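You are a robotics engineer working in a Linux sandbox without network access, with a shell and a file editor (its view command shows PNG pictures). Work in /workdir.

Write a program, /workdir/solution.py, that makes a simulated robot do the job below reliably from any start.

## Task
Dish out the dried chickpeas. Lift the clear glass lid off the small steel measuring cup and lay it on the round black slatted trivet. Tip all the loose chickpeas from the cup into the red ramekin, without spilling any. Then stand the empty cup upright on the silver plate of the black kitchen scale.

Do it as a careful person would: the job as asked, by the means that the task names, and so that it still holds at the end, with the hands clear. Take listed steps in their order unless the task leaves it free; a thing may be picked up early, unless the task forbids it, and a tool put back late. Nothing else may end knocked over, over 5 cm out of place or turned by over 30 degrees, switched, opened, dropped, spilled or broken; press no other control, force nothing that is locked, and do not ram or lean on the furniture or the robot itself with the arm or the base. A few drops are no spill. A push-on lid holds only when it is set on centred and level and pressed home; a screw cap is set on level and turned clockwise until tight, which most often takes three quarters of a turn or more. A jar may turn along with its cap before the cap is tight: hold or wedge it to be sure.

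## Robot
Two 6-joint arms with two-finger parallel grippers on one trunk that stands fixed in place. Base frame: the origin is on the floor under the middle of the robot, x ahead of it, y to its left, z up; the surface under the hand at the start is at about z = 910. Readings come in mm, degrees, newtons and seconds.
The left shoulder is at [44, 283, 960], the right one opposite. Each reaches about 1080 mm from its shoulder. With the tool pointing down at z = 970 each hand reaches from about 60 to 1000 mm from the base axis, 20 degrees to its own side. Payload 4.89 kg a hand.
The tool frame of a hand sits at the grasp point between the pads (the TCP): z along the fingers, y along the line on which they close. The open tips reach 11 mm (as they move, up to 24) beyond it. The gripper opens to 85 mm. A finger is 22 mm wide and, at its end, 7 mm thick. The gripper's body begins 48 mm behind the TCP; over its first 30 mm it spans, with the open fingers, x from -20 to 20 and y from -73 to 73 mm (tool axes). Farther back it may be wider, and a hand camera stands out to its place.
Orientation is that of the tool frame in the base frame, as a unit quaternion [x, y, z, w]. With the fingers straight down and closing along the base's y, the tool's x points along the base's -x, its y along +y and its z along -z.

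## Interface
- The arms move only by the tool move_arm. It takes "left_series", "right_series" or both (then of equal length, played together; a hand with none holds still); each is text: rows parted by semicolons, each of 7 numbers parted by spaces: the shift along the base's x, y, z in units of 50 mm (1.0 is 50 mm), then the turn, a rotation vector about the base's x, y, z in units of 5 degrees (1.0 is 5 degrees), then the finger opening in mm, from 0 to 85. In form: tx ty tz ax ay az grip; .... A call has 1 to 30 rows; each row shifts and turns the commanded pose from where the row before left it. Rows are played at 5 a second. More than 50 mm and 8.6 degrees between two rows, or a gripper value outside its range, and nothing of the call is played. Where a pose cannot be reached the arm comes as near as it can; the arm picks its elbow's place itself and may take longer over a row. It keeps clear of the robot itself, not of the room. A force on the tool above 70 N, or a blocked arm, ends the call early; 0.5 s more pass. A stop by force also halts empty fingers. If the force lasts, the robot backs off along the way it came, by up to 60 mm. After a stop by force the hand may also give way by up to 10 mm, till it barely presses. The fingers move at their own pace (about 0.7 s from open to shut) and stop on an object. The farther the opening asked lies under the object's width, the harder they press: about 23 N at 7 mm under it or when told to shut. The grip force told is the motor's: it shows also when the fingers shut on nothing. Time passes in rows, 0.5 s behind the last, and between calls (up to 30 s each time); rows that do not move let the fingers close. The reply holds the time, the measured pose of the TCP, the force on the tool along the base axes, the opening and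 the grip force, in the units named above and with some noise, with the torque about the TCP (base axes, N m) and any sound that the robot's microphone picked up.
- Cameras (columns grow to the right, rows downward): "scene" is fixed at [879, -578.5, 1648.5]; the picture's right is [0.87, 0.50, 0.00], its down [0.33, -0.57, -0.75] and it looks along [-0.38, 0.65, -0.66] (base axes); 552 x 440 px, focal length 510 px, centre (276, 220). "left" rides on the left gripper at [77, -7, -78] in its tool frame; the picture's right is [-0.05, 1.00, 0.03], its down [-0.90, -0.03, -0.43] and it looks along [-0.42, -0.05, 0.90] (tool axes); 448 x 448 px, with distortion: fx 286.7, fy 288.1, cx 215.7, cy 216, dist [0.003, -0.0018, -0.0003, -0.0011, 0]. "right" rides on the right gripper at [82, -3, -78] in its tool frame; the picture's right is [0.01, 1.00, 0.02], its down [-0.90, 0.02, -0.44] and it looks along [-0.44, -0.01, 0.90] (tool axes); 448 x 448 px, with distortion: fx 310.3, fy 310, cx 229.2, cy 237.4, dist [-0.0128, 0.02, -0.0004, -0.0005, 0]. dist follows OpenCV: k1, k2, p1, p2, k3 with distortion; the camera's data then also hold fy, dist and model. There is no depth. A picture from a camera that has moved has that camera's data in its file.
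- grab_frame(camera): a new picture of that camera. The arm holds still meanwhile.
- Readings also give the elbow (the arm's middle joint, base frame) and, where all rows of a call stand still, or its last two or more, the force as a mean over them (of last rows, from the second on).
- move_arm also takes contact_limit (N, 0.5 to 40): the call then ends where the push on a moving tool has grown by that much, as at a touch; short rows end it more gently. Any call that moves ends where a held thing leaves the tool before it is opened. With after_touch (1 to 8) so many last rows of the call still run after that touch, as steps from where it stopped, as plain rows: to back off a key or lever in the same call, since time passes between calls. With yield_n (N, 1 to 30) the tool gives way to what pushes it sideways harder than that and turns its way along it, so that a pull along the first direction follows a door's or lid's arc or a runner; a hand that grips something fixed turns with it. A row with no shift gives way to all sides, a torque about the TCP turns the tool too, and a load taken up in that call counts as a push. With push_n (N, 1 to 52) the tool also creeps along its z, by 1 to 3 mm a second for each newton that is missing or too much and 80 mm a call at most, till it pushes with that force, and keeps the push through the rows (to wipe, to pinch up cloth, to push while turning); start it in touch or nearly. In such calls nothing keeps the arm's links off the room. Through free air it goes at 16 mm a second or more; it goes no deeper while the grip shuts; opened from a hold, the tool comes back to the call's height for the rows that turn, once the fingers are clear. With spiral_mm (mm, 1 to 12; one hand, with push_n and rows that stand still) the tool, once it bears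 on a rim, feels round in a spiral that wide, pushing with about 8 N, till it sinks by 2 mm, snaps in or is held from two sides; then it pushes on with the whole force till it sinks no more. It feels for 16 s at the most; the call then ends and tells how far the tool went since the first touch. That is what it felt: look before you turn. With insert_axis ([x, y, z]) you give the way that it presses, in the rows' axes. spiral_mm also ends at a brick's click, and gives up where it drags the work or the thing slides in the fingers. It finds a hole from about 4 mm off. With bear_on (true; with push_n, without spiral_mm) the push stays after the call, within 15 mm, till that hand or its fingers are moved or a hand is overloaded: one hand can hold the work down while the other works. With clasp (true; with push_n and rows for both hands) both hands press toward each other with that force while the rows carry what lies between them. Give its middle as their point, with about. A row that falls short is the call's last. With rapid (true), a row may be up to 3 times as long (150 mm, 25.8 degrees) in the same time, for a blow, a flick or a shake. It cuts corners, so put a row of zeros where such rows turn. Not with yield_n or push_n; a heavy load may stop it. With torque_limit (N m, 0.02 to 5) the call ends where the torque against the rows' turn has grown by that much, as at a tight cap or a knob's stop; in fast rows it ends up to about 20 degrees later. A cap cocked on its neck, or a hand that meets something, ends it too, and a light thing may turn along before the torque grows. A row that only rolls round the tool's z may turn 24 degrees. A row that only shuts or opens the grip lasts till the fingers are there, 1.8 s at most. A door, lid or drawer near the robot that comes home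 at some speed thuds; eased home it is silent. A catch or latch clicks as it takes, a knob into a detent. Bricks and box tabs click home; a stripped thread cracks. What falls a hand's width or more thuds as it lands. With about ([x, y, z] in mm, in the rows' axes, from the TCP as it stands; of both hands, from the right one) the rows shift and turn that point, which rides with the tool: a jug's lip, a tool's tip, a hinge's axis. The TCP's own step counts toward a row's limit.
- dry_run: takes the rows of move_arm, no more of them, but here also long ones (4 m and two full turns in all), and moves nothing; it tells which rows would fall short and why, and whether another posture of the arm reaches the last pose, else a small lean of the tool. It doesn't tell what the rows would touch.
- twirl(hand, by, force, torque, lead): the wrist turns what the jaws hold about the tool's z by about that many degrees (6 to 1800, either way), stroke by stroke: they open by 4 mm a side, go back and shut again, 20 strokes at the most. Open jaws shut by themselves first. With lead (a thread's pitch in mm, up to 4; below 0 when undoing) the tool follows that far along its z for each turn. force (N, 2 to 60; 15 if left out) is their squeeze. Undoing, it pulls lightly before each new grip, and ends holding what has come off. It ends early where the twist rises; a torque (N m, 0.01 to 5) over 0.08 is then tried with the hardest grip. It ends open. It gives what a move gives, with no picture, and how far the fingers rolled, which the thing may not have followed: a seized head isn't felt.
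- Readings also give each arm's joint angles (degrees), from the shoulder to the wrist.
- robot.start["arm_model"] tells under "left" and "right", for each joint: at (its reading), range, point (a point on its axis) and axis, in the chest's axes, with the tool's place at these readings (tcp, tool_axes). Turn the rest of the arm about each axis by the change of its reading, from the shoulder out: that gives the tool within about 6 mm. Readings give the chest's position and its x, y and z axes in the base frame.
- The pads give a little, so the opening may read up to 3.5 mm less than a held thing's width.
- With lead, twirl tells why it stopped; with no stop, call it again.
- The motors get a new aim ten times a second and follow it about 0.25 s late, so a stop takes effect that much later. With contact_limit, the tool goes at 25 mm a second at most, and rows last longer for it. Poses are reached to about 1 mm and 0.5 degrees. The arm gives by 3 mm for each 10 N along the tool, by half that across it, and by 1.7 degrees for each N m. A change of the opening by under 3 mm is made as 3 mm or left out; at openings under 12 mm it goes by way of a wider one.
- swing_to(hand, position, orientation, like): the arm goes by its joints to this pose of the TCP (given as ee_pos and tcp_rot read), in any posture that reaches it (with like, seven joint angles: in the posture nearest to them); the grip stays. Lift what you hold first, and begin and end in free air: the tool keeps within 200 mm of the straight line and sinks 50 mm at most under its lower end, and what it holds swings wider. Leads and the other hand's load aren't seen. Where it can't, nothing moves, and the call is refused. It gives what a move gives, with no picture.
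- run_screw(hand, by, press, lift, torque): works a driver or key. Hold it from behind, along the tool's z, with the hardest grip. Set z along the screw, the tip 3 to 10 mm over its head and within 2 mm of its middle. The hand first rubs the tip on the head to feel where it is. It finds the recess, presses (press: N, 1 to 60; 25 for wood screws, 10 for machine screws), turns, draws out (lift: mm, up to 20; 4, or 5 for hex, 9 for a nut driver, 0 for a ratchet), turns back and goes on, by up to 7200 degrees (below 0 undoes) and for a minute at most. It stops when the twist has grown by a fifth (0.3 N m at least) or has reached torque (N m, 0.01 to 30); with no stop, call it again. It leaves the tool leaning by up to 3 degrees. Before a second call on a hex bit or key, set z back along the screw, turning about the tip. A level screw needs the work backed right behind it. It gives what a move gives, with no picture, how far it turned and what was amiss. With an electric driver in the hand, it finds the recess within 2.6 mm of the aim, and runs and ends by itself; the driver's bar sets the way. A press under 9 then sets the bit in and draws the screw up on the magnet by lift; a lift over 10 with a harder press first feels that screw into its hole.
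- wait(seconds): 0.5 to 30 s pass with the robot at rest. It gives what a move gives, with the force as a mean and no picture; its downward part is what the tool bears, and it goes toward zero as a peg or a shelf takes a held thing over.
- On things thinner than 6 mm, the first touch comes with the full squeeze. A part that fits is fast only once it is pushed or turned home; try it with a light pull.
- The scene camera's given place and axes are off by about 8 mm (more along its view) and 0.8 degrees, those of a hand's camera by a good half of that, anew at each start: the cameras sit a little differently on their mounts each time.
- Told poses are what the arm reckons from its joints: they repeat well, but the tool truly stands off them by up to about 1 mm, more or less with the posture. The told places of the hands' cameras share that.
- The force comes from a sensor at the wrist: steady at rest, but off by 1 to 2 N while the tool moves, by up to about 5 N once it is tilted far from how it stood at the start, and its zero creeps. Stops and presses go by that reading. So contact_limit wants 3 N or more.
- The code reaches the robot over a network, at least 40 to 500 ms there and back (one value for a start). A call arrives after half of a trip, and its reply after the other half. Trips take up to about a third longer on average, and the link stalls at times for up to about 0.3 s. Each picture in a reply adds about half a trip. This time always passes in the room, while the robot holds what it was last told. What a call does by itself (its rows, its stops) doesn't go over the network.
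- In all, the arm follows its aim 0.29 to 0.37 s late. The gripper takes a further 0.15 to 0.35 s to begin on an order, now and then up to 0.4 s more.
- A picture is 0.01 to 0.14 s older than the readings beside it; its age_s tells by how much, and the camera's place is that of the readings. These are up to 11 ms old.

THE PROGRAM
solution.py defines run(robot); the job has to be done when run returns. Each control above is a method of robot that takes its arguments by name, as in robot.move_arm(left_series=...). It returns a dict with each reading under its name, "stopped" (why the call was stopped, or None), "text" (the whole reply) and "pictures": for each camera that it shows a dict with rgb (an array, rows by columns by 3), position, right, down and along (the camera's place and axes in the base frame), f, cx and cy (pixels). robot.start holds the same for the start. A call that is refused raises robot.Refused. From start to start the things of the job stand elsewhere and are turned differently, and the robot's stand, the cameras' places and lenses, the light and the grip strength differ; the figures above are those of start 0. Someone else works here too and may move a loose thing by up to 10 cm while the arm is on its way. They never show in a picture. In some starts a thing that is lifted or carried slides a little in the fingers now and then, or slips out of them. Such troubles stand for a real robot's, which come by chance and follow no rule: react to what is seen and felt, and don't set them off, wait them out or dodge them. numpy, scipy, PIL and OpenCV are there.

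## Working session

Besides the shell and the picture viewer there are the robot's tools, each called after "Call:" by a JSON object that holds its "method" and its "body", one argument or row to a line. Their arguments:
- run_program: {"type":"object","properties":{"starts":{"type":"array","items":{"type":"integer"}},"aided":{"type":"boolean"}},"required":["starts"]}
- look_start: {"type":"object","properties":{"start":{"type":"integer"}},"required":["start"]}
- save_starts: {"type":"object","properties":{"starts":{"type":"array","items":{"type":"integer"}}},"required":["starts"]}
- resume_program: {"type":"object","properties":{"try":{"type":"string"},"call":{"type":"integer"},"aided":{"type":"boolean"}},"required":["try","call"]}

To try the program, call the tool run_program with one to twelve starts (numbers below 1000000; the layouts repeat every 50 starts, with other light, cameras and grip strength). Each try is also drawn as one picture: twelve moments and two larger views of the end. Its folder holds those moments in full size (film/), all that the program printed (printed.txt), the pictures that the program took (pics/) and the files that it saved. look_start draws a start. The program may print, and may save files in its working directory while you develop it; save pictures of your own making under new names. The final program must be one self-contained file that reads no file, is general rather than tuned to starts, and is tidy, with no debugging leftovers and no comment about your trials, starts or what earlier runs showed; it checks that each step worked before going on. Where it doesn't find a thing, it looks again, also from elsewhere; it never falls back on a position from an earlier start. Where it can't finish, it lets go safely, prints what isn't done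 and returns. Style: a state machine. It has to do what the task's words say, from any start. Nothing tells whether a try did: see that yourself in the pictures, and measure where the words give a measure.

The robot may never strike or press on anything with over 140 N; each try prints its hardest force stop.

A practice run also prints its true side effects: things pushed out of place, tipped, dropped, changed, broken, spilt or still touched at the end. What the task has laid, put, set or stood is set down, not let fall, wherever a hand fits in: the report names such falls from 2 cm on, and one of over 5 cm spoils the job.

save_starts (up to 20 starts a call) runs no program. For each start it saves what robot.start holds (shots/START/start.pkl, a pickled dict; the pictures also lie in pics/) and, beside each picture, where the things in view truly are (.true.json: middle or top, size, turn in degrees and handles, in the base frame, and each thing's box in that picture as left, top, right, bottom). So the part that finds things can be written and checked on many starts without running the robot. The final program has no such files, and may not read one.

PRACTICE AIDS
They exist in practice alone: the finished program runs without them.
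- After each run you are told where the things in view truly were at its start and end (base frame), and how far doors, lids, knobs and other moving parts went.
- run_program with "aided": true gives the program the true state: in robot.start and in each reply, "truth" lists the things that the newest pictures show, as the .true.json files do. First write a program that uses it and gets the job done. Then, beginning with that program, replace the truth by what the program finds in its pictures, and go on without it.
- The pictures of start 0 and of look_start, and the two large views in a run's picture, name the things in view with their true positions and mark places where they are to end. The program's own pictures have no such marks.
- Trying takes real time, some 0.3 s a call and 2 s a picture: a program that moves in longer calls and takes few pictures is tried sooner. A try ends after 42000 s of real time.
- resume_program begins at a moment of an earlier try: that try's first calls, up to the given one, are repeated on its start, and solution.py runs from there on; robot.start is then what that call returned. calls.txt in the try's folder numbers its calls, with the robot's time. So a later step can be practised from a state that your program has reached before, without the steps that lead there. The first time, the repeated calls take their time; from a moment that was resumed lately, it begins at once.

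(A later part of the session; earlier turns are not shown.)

Call:
{"method": "run_program", "body": {
  "starts": [37,38,39,40,41,42,43,44,45,46,47,48]
}}

```text
start 37: the program ran to its end; ended at 217 s after 95 calls; force stops 0; side effects: none; picture: runs/028_start37/film.png
truly, at the start (base frame, mm): glass jar lid middle [466.0, 10.0, 978.0], turned -84.0 degrees; trivet top [458.0, 224.0, 936.0], turned -22.0 degrees; measuring cup middle [470.0, -32.0, 944.0], turned -84.0 degrees; ramekin middle [766.0, 220.0, 941.0], turned 4.0 degrees; scale plate top [910.0, -33.0, 938.0], turned -84.0 degrees; coconut oil bowl middle [504.0, -228.0, 952.0], turned -84.0 degrees; ribbed glass bowl middle [624.0, -129.0, 963.0], turned -93.0 degrees; coconut oil lump middle [493.0, -216.0, 931.0]; coconut oil lump middle [527.0, -235.0, 931.0]; lavender bottle cap middle [555.0, -303.0, 979.0], turned -66.0 degrees; coconut oil lump middle [490.0, -248.0, 929.0]; coconut oil lump middle [518.0, -252.0, 930.0]; trivet middle [458.0, 224.0, 927.0], turned -22.0 degrees; lavender oil bottle middle [555.0, -303.0, 950.0], turned -66.0 degrees; tea tree bottle cap middle [543.0, -353.0, 979.0], turned -124.0 degrees; shea butter bowl middle [648.0, -279.0, 952.0], turned -74.0 degrees
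truly, at the end (base frame, mm): glass jar lid middle [459.0, 224.0, 944.0], turned -85.0 degrees; trivet top [458.0, 224.0, 936.0], turned -22.0 degrees; measuring cup middle [903.0, -74.0, 963.0], turned -101.0 degrees; ramekin middle [766.0, 220.0, 941.0], turned 4.0 degrees; scale plate top [910.0, -33.0, 938.0], turned -84.0 degrees; pot holder middle [442.0, 495.0, 924.0], turned -107.0 degrees; teaspoon middle [477.0, -629.0, 925.0], turned 81.0 degrees; tea tree bottle cap middle [543.0, -353.0, 979.0], turned -124.0 degrees; spoon middle [536.0, -617.0, 927.0], turned 64.0 degrees; tea tree oil bottle middle [543.0, -353.0, 950.0], turned -124.0 degrees; lavender bottle cap middle [555.0, -303.0, 979.0], turned -66.0 degrees
truly, parts that move: scale tare button slides from 0 (shut) to 2 (open) mm: -0 at the start, -0 to -0 on the way, -0 at the end; scale power button slides from 0 (shut) to 2 (open) mm: -0 at the start, -0 to -0 on the way, -0 at the end; hot plate dial turns from 0 (shut) to 165 (open) degrees: 0 at the start, 0 to 0 on the way, 0 at the end
The job is done.

start 38: the program ran to its end; ended at 202 s after 95 calls; force stops 0; side effects: none; picture: runs/028_start38/film.png
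truly, at the start (base frame, mm): glass jar lid middle [494.0, -49.0, 968.0], turned -90.0 degrees; trivet top [518.0, 109.0, 926.0], turned -5.0 degrees; measuring cup middle [494.0, -91.0, 934.0], turned -90.0 degrees; ramekin middle [790.0, 70.0, 931.0], turned 119.0 degrees; scale plate top [912.0, -162.0, 928.0], turned -75.0 degrees; coconut oil bowl middle [509.0, -289.0, 942.0], turned -90.0 degrees; coconut oil lump middle [499.0, -277.0, 921.0]; coconut oil lump middle [494.0, -309.0, 919.0]; lavender bottle cap middle [522.0, -390.0, 969.0], turned -61.0 degrees; coconut oil lump middle [532.0, -299.0, 921.0]; ribbed glass bowl middle [653.0, -172.0, 953.0], turned -73.0 degrees; coconut oil lump middle [521.0, -315.0, 920.0]; lavender oil bottle middle [522.0, -390.0, 940.0], turned -61.0 degrees; tea tree bottle cap middle [581.0, -426.0, 969.0], turned -78.0 degrees; trivet middle [518.0, 109.0, 917.0], turned -5.0 degrees; shea butter bowl middle [648.0, -355.0, 942.0], turned -80.0 degrees
truly, at the end (base frame, mm): glass jar lid middle [519.0, 108.0, 934.0], turned -90.0 degrees; trivet top [518.0, 109.0, 926.0], turned -5.0 degrees; measuring cup middle [899.0, -201.0, 953.0], turned -109.0 degrees; ramekin middle [790.0, 70.0, 931.0], turned 119.0 degrees; scale plate top [912.0, -162.0, 928.0], turned -75.0 degrees; lavender bottle cap middle [522.0, -390.0, 969.0], turned -61.0 degrees; tea tree bottle cap middle [581.0, -426.0, 969.0], turned -78.0 degrees; spoon middle [499.0, -646.0, 917.0], turned 94.0 degrees; lavender oil bottle middle [522.0, -390.0, 940.0], turned -61.0 degrees; pot holder middle [511.0, 425.0, 914.0], turned -95.0 degrees; teaspoon middle [439.0, -709.0, 915.0], turned 70.0 degrees; tea tree oil bottle middle [581.0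, -426.0, 940.0], turned -78.0 degrees
truly, parts that move: scale power button slides from 0 (shut) to 2 (open) mm: -0 at the start, -0 to -0 on the way, -0 at the end; scale tare button slides from 0 (shut) to 2 (open) mm: -0 at the start, -0 to -0 on the way, -0 at the end; hot plate dial turns from 0 (shut) to 165 (open) degrees: 0 at the start, 0 to 0 on the way, 0 at the end; top island chest drawer slides from 0 (shut) to 475 (open) mm: 0 at the start, 0 to 0 on the way, 0 at the end
The job is done.

start 39: the program ran to its end; ended at 245 s after 110 calls; force stops 0; side effects: none; picture: runs/028_start39/film.png
truly, at the start (base frame, mm): glass jar lid middle [445.0, -110.0, 960.0], turned -94.0 degrees; trivet top [467.0, 126.0, 918.0], turned -75.0 degrees; measuring cup middle [441.0, -152.0, 926.0], turned -94.0 degrees; ramekin middle [643.0, -104.0, 923.0], turned -52.0 degrees; scale plate top [856.0, -226.0, 920.0], turned -96.0 degrees; trivet middle [467.0, 126.0, 909.0], turned -75.0 degrees; ribbed glass bowl middle [545.0, -246.0, 945.0], turned -113.0 degrees; coconut oil bowl middle [441.0, -351.0, 934.0], turned -94.0 degrees; coconut oil lump middle [432.0, -337.0, 913.0]; hot plate dial middle [692.0, 202.0, 968.0], turned to 0.0 degrees (shut 0.0, open 165.0); coconut oil lump middle [424.0, -369.0, 911.0]
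truly, at the end (base frame, mm): glass jar lid middle [468.0, 125.0, 926.0], turned -95.0 degrees; trivet top [467.0, 126.0, 918.0], turned -75.0 degrees; measuring cup middle [823.0, -201.0, 945.0], turned 141.0 degrees; ramekin middle [643.0, -104.0, 923.0], turned -52.0 degrees; scale plate top [856.0, -226.0, 920.0], turned -96.0 degrees; lavender bottle cap middle [437.0, -473.0, 961.0], turned -78.0 degrees; tea tree bottle cap middle [504.0, -525.0, 961.0], turned -120.0 degrees; lavender oil bottle middle [437.0, -473.0, 932.0], turned -78.0 degrees; tea tree oil bottle middle [504.0, -525.0, 932.0], turned -120.0 degrees; coconut oil bowl middle [441.0, -351.0, 934.0], turned -94.0 degrees; coconut oil lump middle [424.0, -369.0, 911.0]; coconut oil lump middle [451.0, -377.0, 912.0]; teaspoon middle [337.0, -718.0, 907.0], turned 70.0 degrees; coconut oil lump middle [463.0, -362.0, 913.0]; coconut oil lump middle [432.0, -337.0, 913.0]; spoon middle [416.0, -725.0, 909.0], turned 81.0 degrees
truly, parts that move: hot plate dial turns from 0 (shut) to 165 (open) degrees: 0 at the start, 0 to 0 on the way, 0 at the end; scale power button slides from 0 (shut) to 2 (open) mm: -0 at the start, -0 to -0 on the way, -0 at the end; scale tare button slides from 0 (shut) to 2 (open) mm: -0 at the start, -0 to -0 on the way, -0 at the end
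The job is done.

start 40: the program ran to its end; ended at 242 s after 99 calls; force stops 0; side effects: none; picture: runs/028_start40/film.png
truly, at the start (base frame, mm): glass jar lid middle [488.0, 27.0, 976.0], turned -84.0 degrees; trivet top [495.0, 285.0, 933.0], turned 83.0 degrees; measuring cup middle [493.0, -15.0, 941.0], turned -84.0 degrees; ramekin middle [789.0, 115.0, 938.0], turned 103.0 degrees; scale plate top [945.0, -47.0, 935.0], turned -94.0 degrees; trivet middle [495.0, 285.0, 924.0], turned 83.0 degrees; coconut oil bowl middle [528.0, -211.0, 950.0], turned -84.0 degrees; hot plate dial middle [676.0, 378.0, 983.0], turned to 0.0 degrees (shut 0.0, open 165.0); coconut oil lump middle [516.0, -199.0, 928.0]; coconut oil lump middle [514.0, -231.0, 926.0]; coconut oil lump middle [552.0, -218.0, 928.0]; coconut oil lump middle [542.0, -235.0, 927.0]; ribbed glass bowl middle [653.0, -90.0, 960.0], turned -68.0 degrees; lavender bottle cap middle [548.0, -327.0, 976.0], turned -97.0 degrees; pot holder middle [459.0, 559.0, 921.0], turned -88.0 degrees; lavender oil bottle middle [548.0, -327.0, 947.0], turned -97.0 degrees
truly, at the end (base frame, mm): glass jar lid middle [497.0, 284.0, 942.0], turned -84.0 degrees; trivet top [495.0, 285.0, 933.0], turned 83.0 degrees; measuring cup middle [937.0, -87.0, 961.0], turned -101.0 degrees; ramekin middle [789.0, 115.0, 938.0], turned 103.0 degrees; scale plate top [945.0, -47.0, 935.0], turned -94.0 degrees; pot holder middle [459.0, 559.0, 921.0], turned -88.0 degrees; teaspoon middle [501.0, -635.0, 922.0], turned 76.0 degrees; lavender bottle cap middle [548.0, -327.0, 976.0], turned -97.0 degrees; spoon middle [572.0, -576.0, 924.0], turned 80.0 degrees; tea tree bottle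 cap middle [606.0, -362.0, 976.0], turned -57.0 degrees; lavender oil bottle middle [548.0, -327.0, 947.0], turned -97.0 degrees
truly, parts that move: hot plate dial turns from 0 (shut) to 165 (open) degrees: 0 at the start, 0 to 0 on the way, 0 at the end; scale power button slides from 0 (shut) to 2 (open) mm: -0 at the start, -0 to -0 on the way, -0 at the end; scale tare button slides from 0 (shut) to 2 (open) mm: -0 at the start, -0 to -0 on the way, -0 at the end; top island chest drawer slides from 0 (shut) to 475 (open) mm: 0 at the start, 0 to 0 on the way, 0 at the end
The job is done.

start 41: the program ran to its end; ended at 228 s after 95 calls; force stops 0; side effects: none; picture: runs/028_start41/film.png
truly, at the start (base frame, mm): glass jar lid middle [467.0, -67.0, 973.0], turned -92.0 degrees; trivet top [498.0, 154.0, 931.0], turned -68.0 degrees; measuring cup middle [466.0, -109.0, 939.0], turned -92.0 degrees; ramekin middle [752.0, 68.0, 936.0], turned -142.0 degrees; scale plate top [894.0, -160.0, 933.0], turned -106.0 degrees; trivet middle [498.0, 154.0, 922.0], turned -68.0 degrees; hot plate dial middle [703.0, 255.0, 980.0], turned to 0.0 degrees (shut 0.0, open 165.0); coconut oil bowl middle [473.0, -308.0, 947.0], turned -92.0 degrees; coconut oil lump middle [464.0, -295.0, 926.0]; ribbed glass bowl middle [596.0, -179.0, 958.0], turned -43.0 degrees; coconut oil lump middle [457.0, -326.0, 924.0]; coconut oil lump middle [496.0, -318.0, 926.0]; coconut oil lump middle [484.0, -333.0, 925.0]; lavender bottle cap middle [514.0, -390.0, 974.0], turned -73.0 degrees; pot holder middle [517.0, 457.0, 919.0], turned -114.0 degrees; lavender oil bottle middle [514.0, -390.0, 945.0], turned -73.0 degrees
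truly, at the end (base frame, mm): glass jar lid middle [499.0, 155.0, 939.0], turned -92.0 degrees; trivet top [498.0, 154.0, 931.0], turned -68.0 degrees; measuring cup middle [894.0, -202.0, 958.0], turned -88.0 degrees; ramekin middle [752.0, 68.0, 936.0], turned -142.0 degrees; scale plate top [894.0, -160.0, 933.0], turned -106.0 degrees; tea tree bottle cap middle [514.0, -451.0, 974.0], turned -109.0 degrees; lavender bottle cap middle [514.0, -390.0, 974.0], turned -73.0 degrees; tea tree oil bottle middle [514.0, -451.0, 945.0], turned -109.0 degrees; lavender oil bottle middle [514.0, -390.0, 945.0], turned -73.0 degrees; pot holder middle [517.0, 457.0, 919.0], turned -114.0 degrees; teaspoon middle [387.0, -724.0, 920.0], turned 68.0 degrees; spoon middle [458.0, -689.0, 922.0], turned 52.0 degrees; coconut oil bowl middle [473.0, -308.0, 947.0], turned -92.0 degrees; coconut oil lump middle [457.0, -326.0, 924.0]; coconut oil lump middle [484.0, -333.0, 925.0]; coconut oil lump middle [496.0, -318.0, 926.0]
truly, parts that move: hot plate dial turns from 0 (shut) to 165 (open) degrees: 0 at the start, 0 to 0 on the way, 0 at the end; scale power button slides from 0 (shut) to 2 (open) mm: -0 at the start, -0 to -0 on the way, -0 at the end; scale tare button slides from 0 (shut) to 2 (open) mm: -0 at the start, -0 to -0 on the way, -0 at the end; top island chest drawer slides from 0 (shut) to 475 (open) mm: 0 at the start, 0 to 0 on the way, 0 at the end
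The job is done.

start 42: the program ran to its end; ended at 283 s after 116 calls; force stops 0; side effects: none; picture: runs/028_start42/film.png
truly, at the start (base frame, mm): glass jar lid middle [412.0, -86.0, 970.0], turned -95.0 degrees; trivet top [455.0, 77.0, 927.0], turned -103.0 degrees; measuring cup middle [409.0, -128.0, 935.0], turned -95.0 degrees; ramekin middle [718.0, 18.0, 932.0], turned -179.0 degrees; scale plate top [829.0, -221.0, 929.0], turned -79.0 degrees; trivet middle [455.0, 77.0, 918.0], turned -103.0 degrees; coconut oil bowl middle [408.0, -327.0, 943.0], turned -95.0 degrees; lavender bottle cap middle [385.0, -423.0, 970.0], turned -17.0 degrees; ribbed glass bowl middle [521.0, -209.0, 954.0], turned -39.0 degrees; coconut oil lump middle [399.0, -313.0, 922.0]; coconut oil lump middle [430.0, -338.0, 922.0]; coconut oil lump middle [391.0, -345.0, 920.0]; coconut oil lump middle [418.0, -353.0, 921.0]; lavender oil bottle middle [385.0, -423.0, 941.0], turned -17.0 degrees; tea tree bottle cap middle [481.0, -483.0, 970.0], turned -126.0 degrees; shea butter bowl middle [541.0, -402.0, 943.0], turned -85.0 degrees
truly, at the end (base frame, mm): glass jar lid middle [456.0, 77.0, 936.0], turned -97.0 degrees; trivet top [455.0, 77.0, 927.0], turned -103.0 degrees; measuring cup middle [851.0, -253.0, 955.0], turned -59.0 degrees; ramekin middle [718.0, 18.0, 932.0], turned -179.0 degrees; scale plate top [829.0, -221.0, 929.0], turned -79.0 degrees; lavender bottle cap middle [385.0, -423.0, 970.0], turned -17.0 degrees; tea tree bottle cap middle [481.0, -483.0, 970.0], turned -126.0 degrees; lavender oil bottle middle [385.0, -423.0, 941.0], turned -17.0 degrees; tea tree oil bottle middle [481.0, -483.0, 941.0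], turned -126.0 degrees; coconut oil bowl middle [408.0, -327.0, 943.0], turned -95.0 degrees; pot holder middle [495.0, 438.0, 915.0], turned -106.0 degrees; coconut oil lump middle [418.0, -353.0, 921.0]; coconut oil lump middle [391.0, -345.0, 920.0]; spoon middle [383.0, -711.0, 918.0], turned 44.0 degrees; shea butter bowl middle [541.0, -402.0, 943.0], turned -85.0 degrees; coconut oil lump middle [430.0, -338.0, 922.0]
truly, parts that move: scale power button slides from 0 (shut) to 2 (open) mm: -0 at the start, -0 to -0 on the way, -0 at the end; scale tare button slides from 0 (shut) to 2 (open) mm: -0 at the start, -0 to -0 on the way, -0 at the end; hot plate dial turns from 0 (shut) to 165 (open) degrees: 0 at the start, 0 to 0 on the way, 0 at the end
The job is done.

start 43: the program ran to its end; ended at 224 s after 95 calls; force stops 0; side effects: none; picture: runs/028_start43/film.png
truly, at the start (base frame, mm): glass jar lid middle [447.0, -26.0, 961.0], turned -87.0 degrees; trivet top [430.0, 164.0, 919.0], turned -3.0 degrees; measuring cup middle [449.0, -68.0, 927.0], turned -87.0 degrees; ramekin middle [732.0, 151.0, 924.0], turned 11.0 degrees; scale plate top [884.0, -79.0, 921.0], turned -94.0 degrees; trivet middle [430.0, 164.0, 910.0], turned -3.0 degrees; hot plate dial middle [654.0, 315.0, 969.0], turned to 0.0 degrees (shut 0.0, open 165.0); coconut oil bowl middle [474.0, -265.0, 935.0], turned -87.0 degrees; coconut oil lump middle [463.0, -253.0, 914.0]; ribbed glass bowl middle [609.0, -134.0, 946.0], turned -61.0 degrees; coconut oil lump middle [459.0, -285.0, 912.0]; pot holder middle [446.0, 508.0, 907.0], turned -52.0 degrees
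truly, at the end (base frame, mm): glass jar lid middle [430.0, 164.0, 927.0], turned -87.0 degrees; trivet top [430.0, 164.0, 919.0], turned -3.0 degrees; measuring cup middle [882.0, -120.0, 946.0], turned -93.0 degrees; ramekin middle [732.0, 151.0, 924.0], turned 11.0 degrees; scale plate top [884.0, -79.0, 921.0], turned -94.0 degrees; lavender bottle cap middle [501.0, -397.0, 962.0], turned -59.0 degrees; pot holder middle [446.0, 508.0, 907.0], turned -52.0 degrees; teaspoon middle [407.0, -648.0, 908.0], turned 86.0 degrees; tea tree bottle cap middle [557.0, -405.0, 962.0], turned -86.0 degrees; lavender oil bottle middle [501.0, -397.0, 933.0], turned -59.0 degrees; spoon middle [507.0, -648.0, 910.0], turned 81.0 degrees; tea tree oil bottle middle [557.0, -405.0, 933.0], turned -86.0 degrees
truly, parts that move: hot plate dial turns from 0 (shut) to 165 (open) degrees: 0 at the start, 0 to 0 on the way, 0 at the end; scale tare button slides from 0 (shut) to 2 (open) mm: -0 at the start, -0 to -0 on the way, -0 at the end; scale power button slides from 0 (shut) to 2 (open) mm: -0 at the start, -0 to -0 on the way, -0 at the end
The job is done.

start 44: the program ran to its end; ended at 256 s after 111 calls; force stops 0; side effects: none; picture: runs/028_start44/film.png
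truly, at the start (base frame, mm): glass jar lid middle [404.0, 22.0, 964.0], turned -84.0 degrees; trivet top [368.0, 275.0, 921.0], turned -160.0 degrees; measuring cup middle [408.0, -20.0, 929.0], turned -84.0 degrees; ramekin middle [626.0, 34.0, 926.0], turned -147.0 degrees; scale plate top [861.0, -32.0, 923.0], turned -68.0 degrees; ribbed glass bowl middle [532.0, -78.0, 948.0], turned -87.0 degrees; coconut oil bowl middle [443.0, -216.0, 938.0], turned -84.0 degrees; lavender bottle cap middle [494.0, -304.0, 964.0], turned -65.0 degrees; coconut oil lump middle [431.0, -205.0, 916.0]; coconut oil lump middle [466.0, -224.0, 916.0]; coconut oil lump middle [457.0, -240.0, 915.0]; coconut oil lump middle [429.0, -237.0, 914.0]; trivet middle [368.0, 275.0, 912.0], turned -160.0 degrees; shea butter bowl middle [587.0, -267.0, 938.0], turned -74.0 degrees; lavender oil bottle middle [494.0, -304.0, 935.0], turned -65.0 degrees; shea butter lump middle [569.0, -252.0, 914.0]
truly, at the end (base frame, mm): glass jar lid middle [368.0, 275.0, 930.0], turned -82.0 degrees; trivet top [368.0, 275.0, 921.0], turned -160.0 degrees; measuring cup middle [821.0, -22.0, 949.0], turned 166.0 degrees; ramekin middle [626.0, 34.0, 926.0], turned -147.0 degrees; scale plate top [861.0, -32.0, 923.0], turned -68.0 degrees; pot holder middle [378.0, 492.0, 909.0], turned -111.0 degrees; teaspoon middle [414.0, -641.0, 910.0], turned 76.0 degrees; tea tree bottle cap middle [525.0, -369.0, 964.0], turned -26.0 degrees; lavender bottle cap middle [494.0, -304.0, 964.0], turned -65.0 degrees; spoon middle [495.0, -620.0, 912.0], turned 55.0 degrees; tea tree oil bottle middle [525.0, -369.0, 935.0], turned -26.0 degrees; timer dial middle [580.0, -644.0, 951.0], turned to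 0.0 degrees (shut 0.0, open 355.0); hot plate dial middle [593.0, 372.0, 971.0], turned to 0.0 degrees (shut 0.0, open 165.0); trivet middle [368.0, 275.0, 912.0], turned -160.0 degrees; lavender oil bottle middle [494.0, -304.0, 935.0], turned -65.0 degrees
truly, parts that move: scale power button slides from 0 (shut) to 2 (open) mm: -0 at the start, -0 to -0 on the way, -0 at the end; scale tare button slides from 0 (shut) to 2 (open) mm: -0 at the start, -0 to -0 on the way, -0 at the end; hot plate dial turns from 0 (shut) to 165 (open) degrees: 0 at the start, 0 to 0 on the way, 0 at the end; timer dial turns from 0 (shut) to 355 (open) degrees: 0 at the start, 0 to 0 on the way, 0 at the end
The job is done.

start 45: the program ran to its end; ended at 198 s after 95 calls; force stops 0; side effects: none; picture: runs/028_start45/film.png
truly, at the start (base frame, mm): glass jar lid middle [473.0, -71.0, 971.0], turned -96.0 degrees; trivet top [499.0, 130.0, 928.0], turned 5.0 degrees; measuring cup middle [468.0, -113.0, 936.0], turned -96.0 degrees; ramekin middle [864.0, -27.0, 933.0], turned 36.0 degrees; scale plate top [892.0, -238.0, 930.0], turned -115.0 degrees; trivet middle [499.0, 130.0, 919.0], turned 5.0 degrees; coconut oil bowl middle [461.0, -312.0, 944.0], turned -96.0 degrees; lavender bottle cap middle [496.0, -397.0, 971.0], turned -78.0 degrees; coconut oil lump middle [452.0, -298.0, 923.0]; coconut oil lump middle [443.0, -329.0, 921.0]; coconut oil lump middle [482.0, -324.0, 923.0]; coconut oil lump middle [470.0, -339.0, 922.0]; ribbed glass bowl middle [620.0, -233.0, 955.0], turned -111.0 degrees; tea tree bottle cap middle [502.0, -451.0, 971.0], turned -81.0 degrees; hot plate dial middle [732.0, 231.0, 978.0], turned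 to 0.0 degrees (shut 0.0, open 165.0); lavender oil bottle middle [496.0, -397.0, 942.0], turned -78.0 degrees
truly, at the end (base frame, mm): glass jar lid middle [500.0, 131.0, 937.0], turned -97.0 degrees; trivet top [499.0, 130.0, 928.0], turned 5.0 degrees; measuring cup middle [880.0, -277.0, 956.0], turned -106.0 degrees; ramekin middle [864.0, -27.0, 933.0], turned 36.0 degrees; scale plate top [892.0, -238.0, 930.0], turned -115.0 degrees; tea tree bottle cap middle [502.0, -451.0, 971.0], turned -81.0 degrees; lavender bottle cap middle [496.0, -397.0, 971.0], turned -78.0 degrees; tea tree oil bottle middle [502.0, -451.0, 942.0], turned -81.0 degrees; teaspoon middle [341.0, -680.0, 917.0], turned 65.0 degrees; lavender oil bottle middle [496.0, -397.0, 942.0], turned -78.0 degrees; spoon middle [449.0, -680.0, 919.0], turned 81.0 degrees; coconut oil bowl middle [461.0, -312.0, 944.0], turned -96.0 degrees; coconut oil lump middle [443.0, -329.0, 921.0]; coconut oil lump middle [470.0, -339.0, 922.0]; lotion jar lid middle [562.0, -684.0, 957.0], turned -87.0 degrees; coconut oil lump middle [482.0, -324.0, 923.0]
truly, parts that move: hot plate dial turns from 0 (shut) to 165 (open) degrees: 0 at the start, 0 to 0 on the way, 0 at the end; scale power button slides from 0 (shut) to 2 (open) mm: -0 at the start, -0 to -0 on the way, -0 at the end; scale tare button slides from 0 (shut) to 2 (open) mm: -0 at the start, -0 to -0 on the way, -0 at the end; top island chest drawer slides from 0 (shut) to 475 (open) mm: 0 at the start, 0 to 0 on the way, 0 at the end
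The job is done.

start 46: the program ran to its end; ended at 202 s after 97 calls; force stops 0; side effects: none; picture: runs/028_start46/film.png
truly, at the start (base frame, mm): glass jar lid middle [484.0, -26.0, 974.0], turned -93.0 degrees; trivet top [487.0, 203.0, 931.0], turned 115.0 degrees; measuring cup middle [482.0, -69.0, 939.0], turned -93.0 degrees; ramekin middle [680.0, -41.0, 936.0], turned 35.0 degrees; scale plate top [900.0, -173.0, 933.0], turned -112.0 degrees; coconut oil bowl middle [488.0, -267.0, 948.0], turned -93.0 degrees; coconut oil lump middle [479.0, -254.0, 926.0]; ribbed glass bowl middle [621.0, -172.0, 958.0], turned -102.0 degrees; coconut oil lump middle [472.0, -286.0, 924.0]; coconut oil lump middle [511.0, -278.0, 926.0]; coconut oil lump middle [499.0, -293.0, 925.0]; lavender bottle cap middle [536.0, -379.0, 974.0], turned -98.0 degrees; lavender oil bottle middle [536.0, -379.0, 945.0], turned -98.0 degrees; shea butter bowl middle [624.0, -339.0, 948.0], turned -83.0 degrees; tea tree bottle cap middle [522.0, -431.0, 974.0], turned -38.0 degrees; shea butter lump middle [609.0, -344.0, 927.0]
truly, at the end (base frame, mm): glass jar lid middle [488.0, 204.0, 940.0], turned -93.0 degrees; trivet top [487.0, 203.0, 931.0], turned 115.0 degrees; measuring cup middle [871.0, -141.0, 959.0], turned 132.0 degrees; ramekin middle [680.0, -41.0, 936.0], turned 35.0 degrees; scale plate top [900.0, -173.0, 933.0], turned -112.0 degrees; tea tree bottle cap middle [522.0, -431.0, 974.0], turned -38.0 degrees; teaspoon middle [418.0, -638.0, 921.0], turned 56.0 degrees; lavender bottle cap middle [536.0, -379.0, 974.0], turned -98.0 degrees; tea tree oil bottle middle [522.0, -431.0, 945.0], turned -38.0 degrees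; lavender oil bottle middle [536.0, -379.0, 945.0], turned -98.0 degrees; spoon middle [484.0, -670.0, 922.0], turned 44.0 degrees; pot holder middle [534.0, 426.0, 919.0], turned -108.0 degrees; lotion jar lid middle [612.0, -636.0, 960.0], turned -80.0 degrees; timer dial middle [563.0, -711.0, 961.0], turned to 0.0 degrees (shut 0.0, open 355.0)
truly, parts that move: scale power button slides from 0 (shut) to 2 (open) mm: -0 at the start, -0 to -0 on the way, -0 at the end; scale tare button slides from 0 (shut) to 2 (open) mm: -0 at the start, -0 to -0 on the way, -0 at the end; top island chest drawer slides from 0 (shut) to 475 (open) mm: 0 at the start, 0 to 0 on the way, 0 at the end; timer dial turns from 0 (shut) to 355 (open) degrees: 0 at the start, 0 to 0 on the way, 0 at the end; hot plate dial turns from 0 (shut) to 165 (open) degrees: 0 at the start, 0 to 0 on the way, 0 at the end
The job is done.

start 47: the program ran to its end; ended at 207 s after 95 calls; force stops 0; side effects: none; picture: runs/028_start47/film.png
truly, at the start (base frame, mm): glass jar lid middle [481.0, -43.0, 964.0], turned -96.0 degrees; trivet top [525.0, 198.0, 921.0], turned -127.0 degrees; measuring cup middle [476.0, -85.0, 929.0], turned -96.0 degrees; ramekin middle [826.0, 101.0, 926.0], turned 4.0 degrees; scale plate top [897.0, -179.0, 923.0], turned -101.0 degrees; trivet middle [525.0, 198.0, 912.0], turned -127.0 degrees; coconut oil bowl middle [469.0, -283.0, 938.0], turned -96.0 degrees; coconut oil lump middle [460.0, -269.0, 916.0]; coconut oil lump middle [451.0, -301.0, 914.0]; coconut oil lump middle [491.0, -295.0, 916.0]; lavender bottle cap middle [491.0, -384.0, 964.0], turned -71.0 degrees; coconut oil lump middle [478.0, -310.0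, 915.0]; ribbed glass bowl middle [625.0, -210.0, 948.0], turned -71.0 degrees
truly, at the end (base frame, mm): glass jar lid middle [525.0, 198.0, 930.0], turned -97.0 degrees; trivet top [525.0, 198.0, 921.0], turned -127.0 degrees; measuring cup middle [885.0, -219.0, 949.0], turned -108.0 degrees; ramekin middle [826.0, 101.0, 926.0], turned 4.0 degrees; scale plate top [897.0, -179.0, 923.0], turned -101.0 degrees; tea tree bottle cap middle [482.0, -454.0, 964.0], turned -128.0 degrees; lavender bottle cap middle [491.0, -384.0, 964.0], turned -71.0 degrees; tea tree oil bottle middle [482.0, -454.0, 935.0], turned -128.0 degrees; teaspoon middle [360.0, -643.0, 911.0], turned 75.0 degrees; spoon middle [414.0, -652.0, 912.0], turned 58.0 degrees; lavender oil bottle middle [491.0, -384.0, 935.0], turned -71.0 degrees; lotion jar lid middle [588.0, -610.0, 950.0], turned -49.0 degrees; timer dial middle [514.0, -731.0, 951.0], turned to 0.0 degrees (shut 0.0, open 355.0); coconut oil bowl middle [469.0, -283.0, 938.0], turned -96.0 degrees; coconut oil lump middle [451.0, -301.0, 914.0]
truly, parts that move: scale power button slides from 0 (shut) to 2 (open) mm: -0 at the start, -0 to -0 on the way, -0 at the end; scale tare button slides from 0 (shut) to 2 (open) mm: -0 at the start, -0 to -0 on the way, -0 at the end; timer dial turns from 0 (shut) to 355 (open) degrees: 0 at the start, 0 to 0 on the way, 0 at the end; hot plate dial turns from 0 (shut) to 165 (open) degrees: 0 at the start, 0 to 0 on the way, 0 at the end; top island chest drawer slides from 0 (shut) to 475 (open) mm: 0 at the start, 0 to 0 on the way, 0 at the end
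The job is done.

start 48: the program ran to its end; ended at 197 s after 95 calls; force stops 0; side effects: none; picture: runs/028_start48/film.png
truly, at the start (base frame, mm): glass jar lid middle [426.0, 12.0, 979.0], turned -90.0 degrees; trivet top [485.0, 173.0, 937.0], turned 94.0 degrees; measuring cup middle [426.0, -30.0, 945.0], turned -90.0 degrees; ramekin middle [681.0, 116.0, 942.0], turned -71.0 degrees; scale plate top [852.0, -104.0, 938.0], turned -101.0 degrees; coconut oil bowl middle [440.0, -228.0, 953.0], turned -90.0 degrees; coconut oil lump middle [430.0, -215.0, 932.0]; lavender bottle cap middle [484.0, -309.0, 980.0], turned -72.0 degrees; coconut oil lump middle [424.0, -247.0, 930.0]; coconut oil lump middle [463.0, -238.0, 931.0]; coconut oil lump middle [452.0, -254.0, 930.0]; ribbed glass bowl middle [572.0, -95.0, 964.0], turned -83.0 degrees; lavender oil bottle middle [484.0, -309.0, 951.0], turned -72.0 degrees; tea tree bottle cap middle [480.0, -374.0, 980.0], turned -47.0 degrees; trivet middle [485.0, 173.0, 928.0], turned 94.0 degrees; shea butter bowl middle [578.0, -294.0, 953.0], turned -80.0 degrees
truly, at the end (base frame, mm): glass jar lid middle [484.0, 174.0, 945.0], turned -90.0 degrees; trivet top [485.0, 173.0, 937.0], turned 94.0 degrees; measuring cup middle [853.0, -142.0, 964.0], turned -89.0 degrees; ramekin middle [681.0, 116.0, 942.0], turned -71.0 degrees; tea tree bottle cap middle [480.0, -374.0, 980.0], turned -47.0 degrees; teaspoon middle [368.0, -647.0, 926.0], turned 70.0 degrees; pot holder middle [458.0, 471.0, 925.0], turned -118.0 degrees; spoon middle [468.0, -626.0, 928.0], turned 72.0 degrees; tea tree oil bottle middle [480.0, -374.0, 951.0], turned -47.0 degrees; lavender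 bottle cap middle [484.0, -309.0, 980.0], turned -72.0 degrees; timer dial middle [533.0, -668.0, 967.0], turned to 0.0 degrees (shut 0.0, open 355.0); lotion jar lid middle [589.0, -549.0, 966.0], turned -104.0 degrees; kitchen timer middle [533.0, -668.0, 936.0], turned -105.0 degrees; lavender oil bottle middle [484.0, -309.0, 951.0], turned -72.0 degrees; lotion jar middle [589.0, -549.0, 944.0], turned -104.0 degrees
truly, parts that move: scale tare button slides from 0 (shut) to 2 (open) mm: -0 at the start, -0 to -0 on the way, -0 at the end; scale power button slides from 0 (shut) to 2 (open) mm: -0 at the start, -0 to -0 on the way, -0 at the end; hot plate dial turns from 0 (shut) to 165 (open) degrees: 0 at the start, 0 to 0 on the way, 0 at the end; timer dial turns from 0 (shut) to 355 (open) degrees: 0 at the start, 0 to 0 on the way, 0 at the end; top island chest drawer slides from 0 (shut) to 475 (open) mm: 0 at the start, 0 to 0 on the way, 0 at the end
The job is done.
```

```bash
cd /workdir && python - <<'EOF'
from PIL import Image, ImageDraw, ImageOps
import glob
A=Image.new('RGB',(448*4,448*3)); B=Image.new('RGB',(502*4,400*3)); C=Image.new('RGB',(448*4,448*3))
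for i,s in enumerate(range(37,49)):
    r=sorted(glob.glob(f'runs/028_start{s}/pics/*_right.png'))
    for M,k in ((A,-4),(C,-1)):
        im=ImageOps.autocontrast(Image.open(r[k]).convert('RGB'),cutoff=1,preserve_tone=True); ImageDraw.Draw(im).text((5,5),str(s),fill='yellow'); M.paste(im,((i%4)*448,(i//4)*448))
    f=Image.open(f'runs/028_start{s}/film.png').convert('RGB').crop((69,600,571,1000)); ImageDraw.Draw(f).text((5,5),str(s),fill='yellow'); B.paste(f,((i%4)*502,(i//4)*400))
A.save('dev/fin_pour.png'); B.save('dev/fin_scene.png'); C.save('dev/fin_cup.png')
EOF
```

```text
(no output)
```

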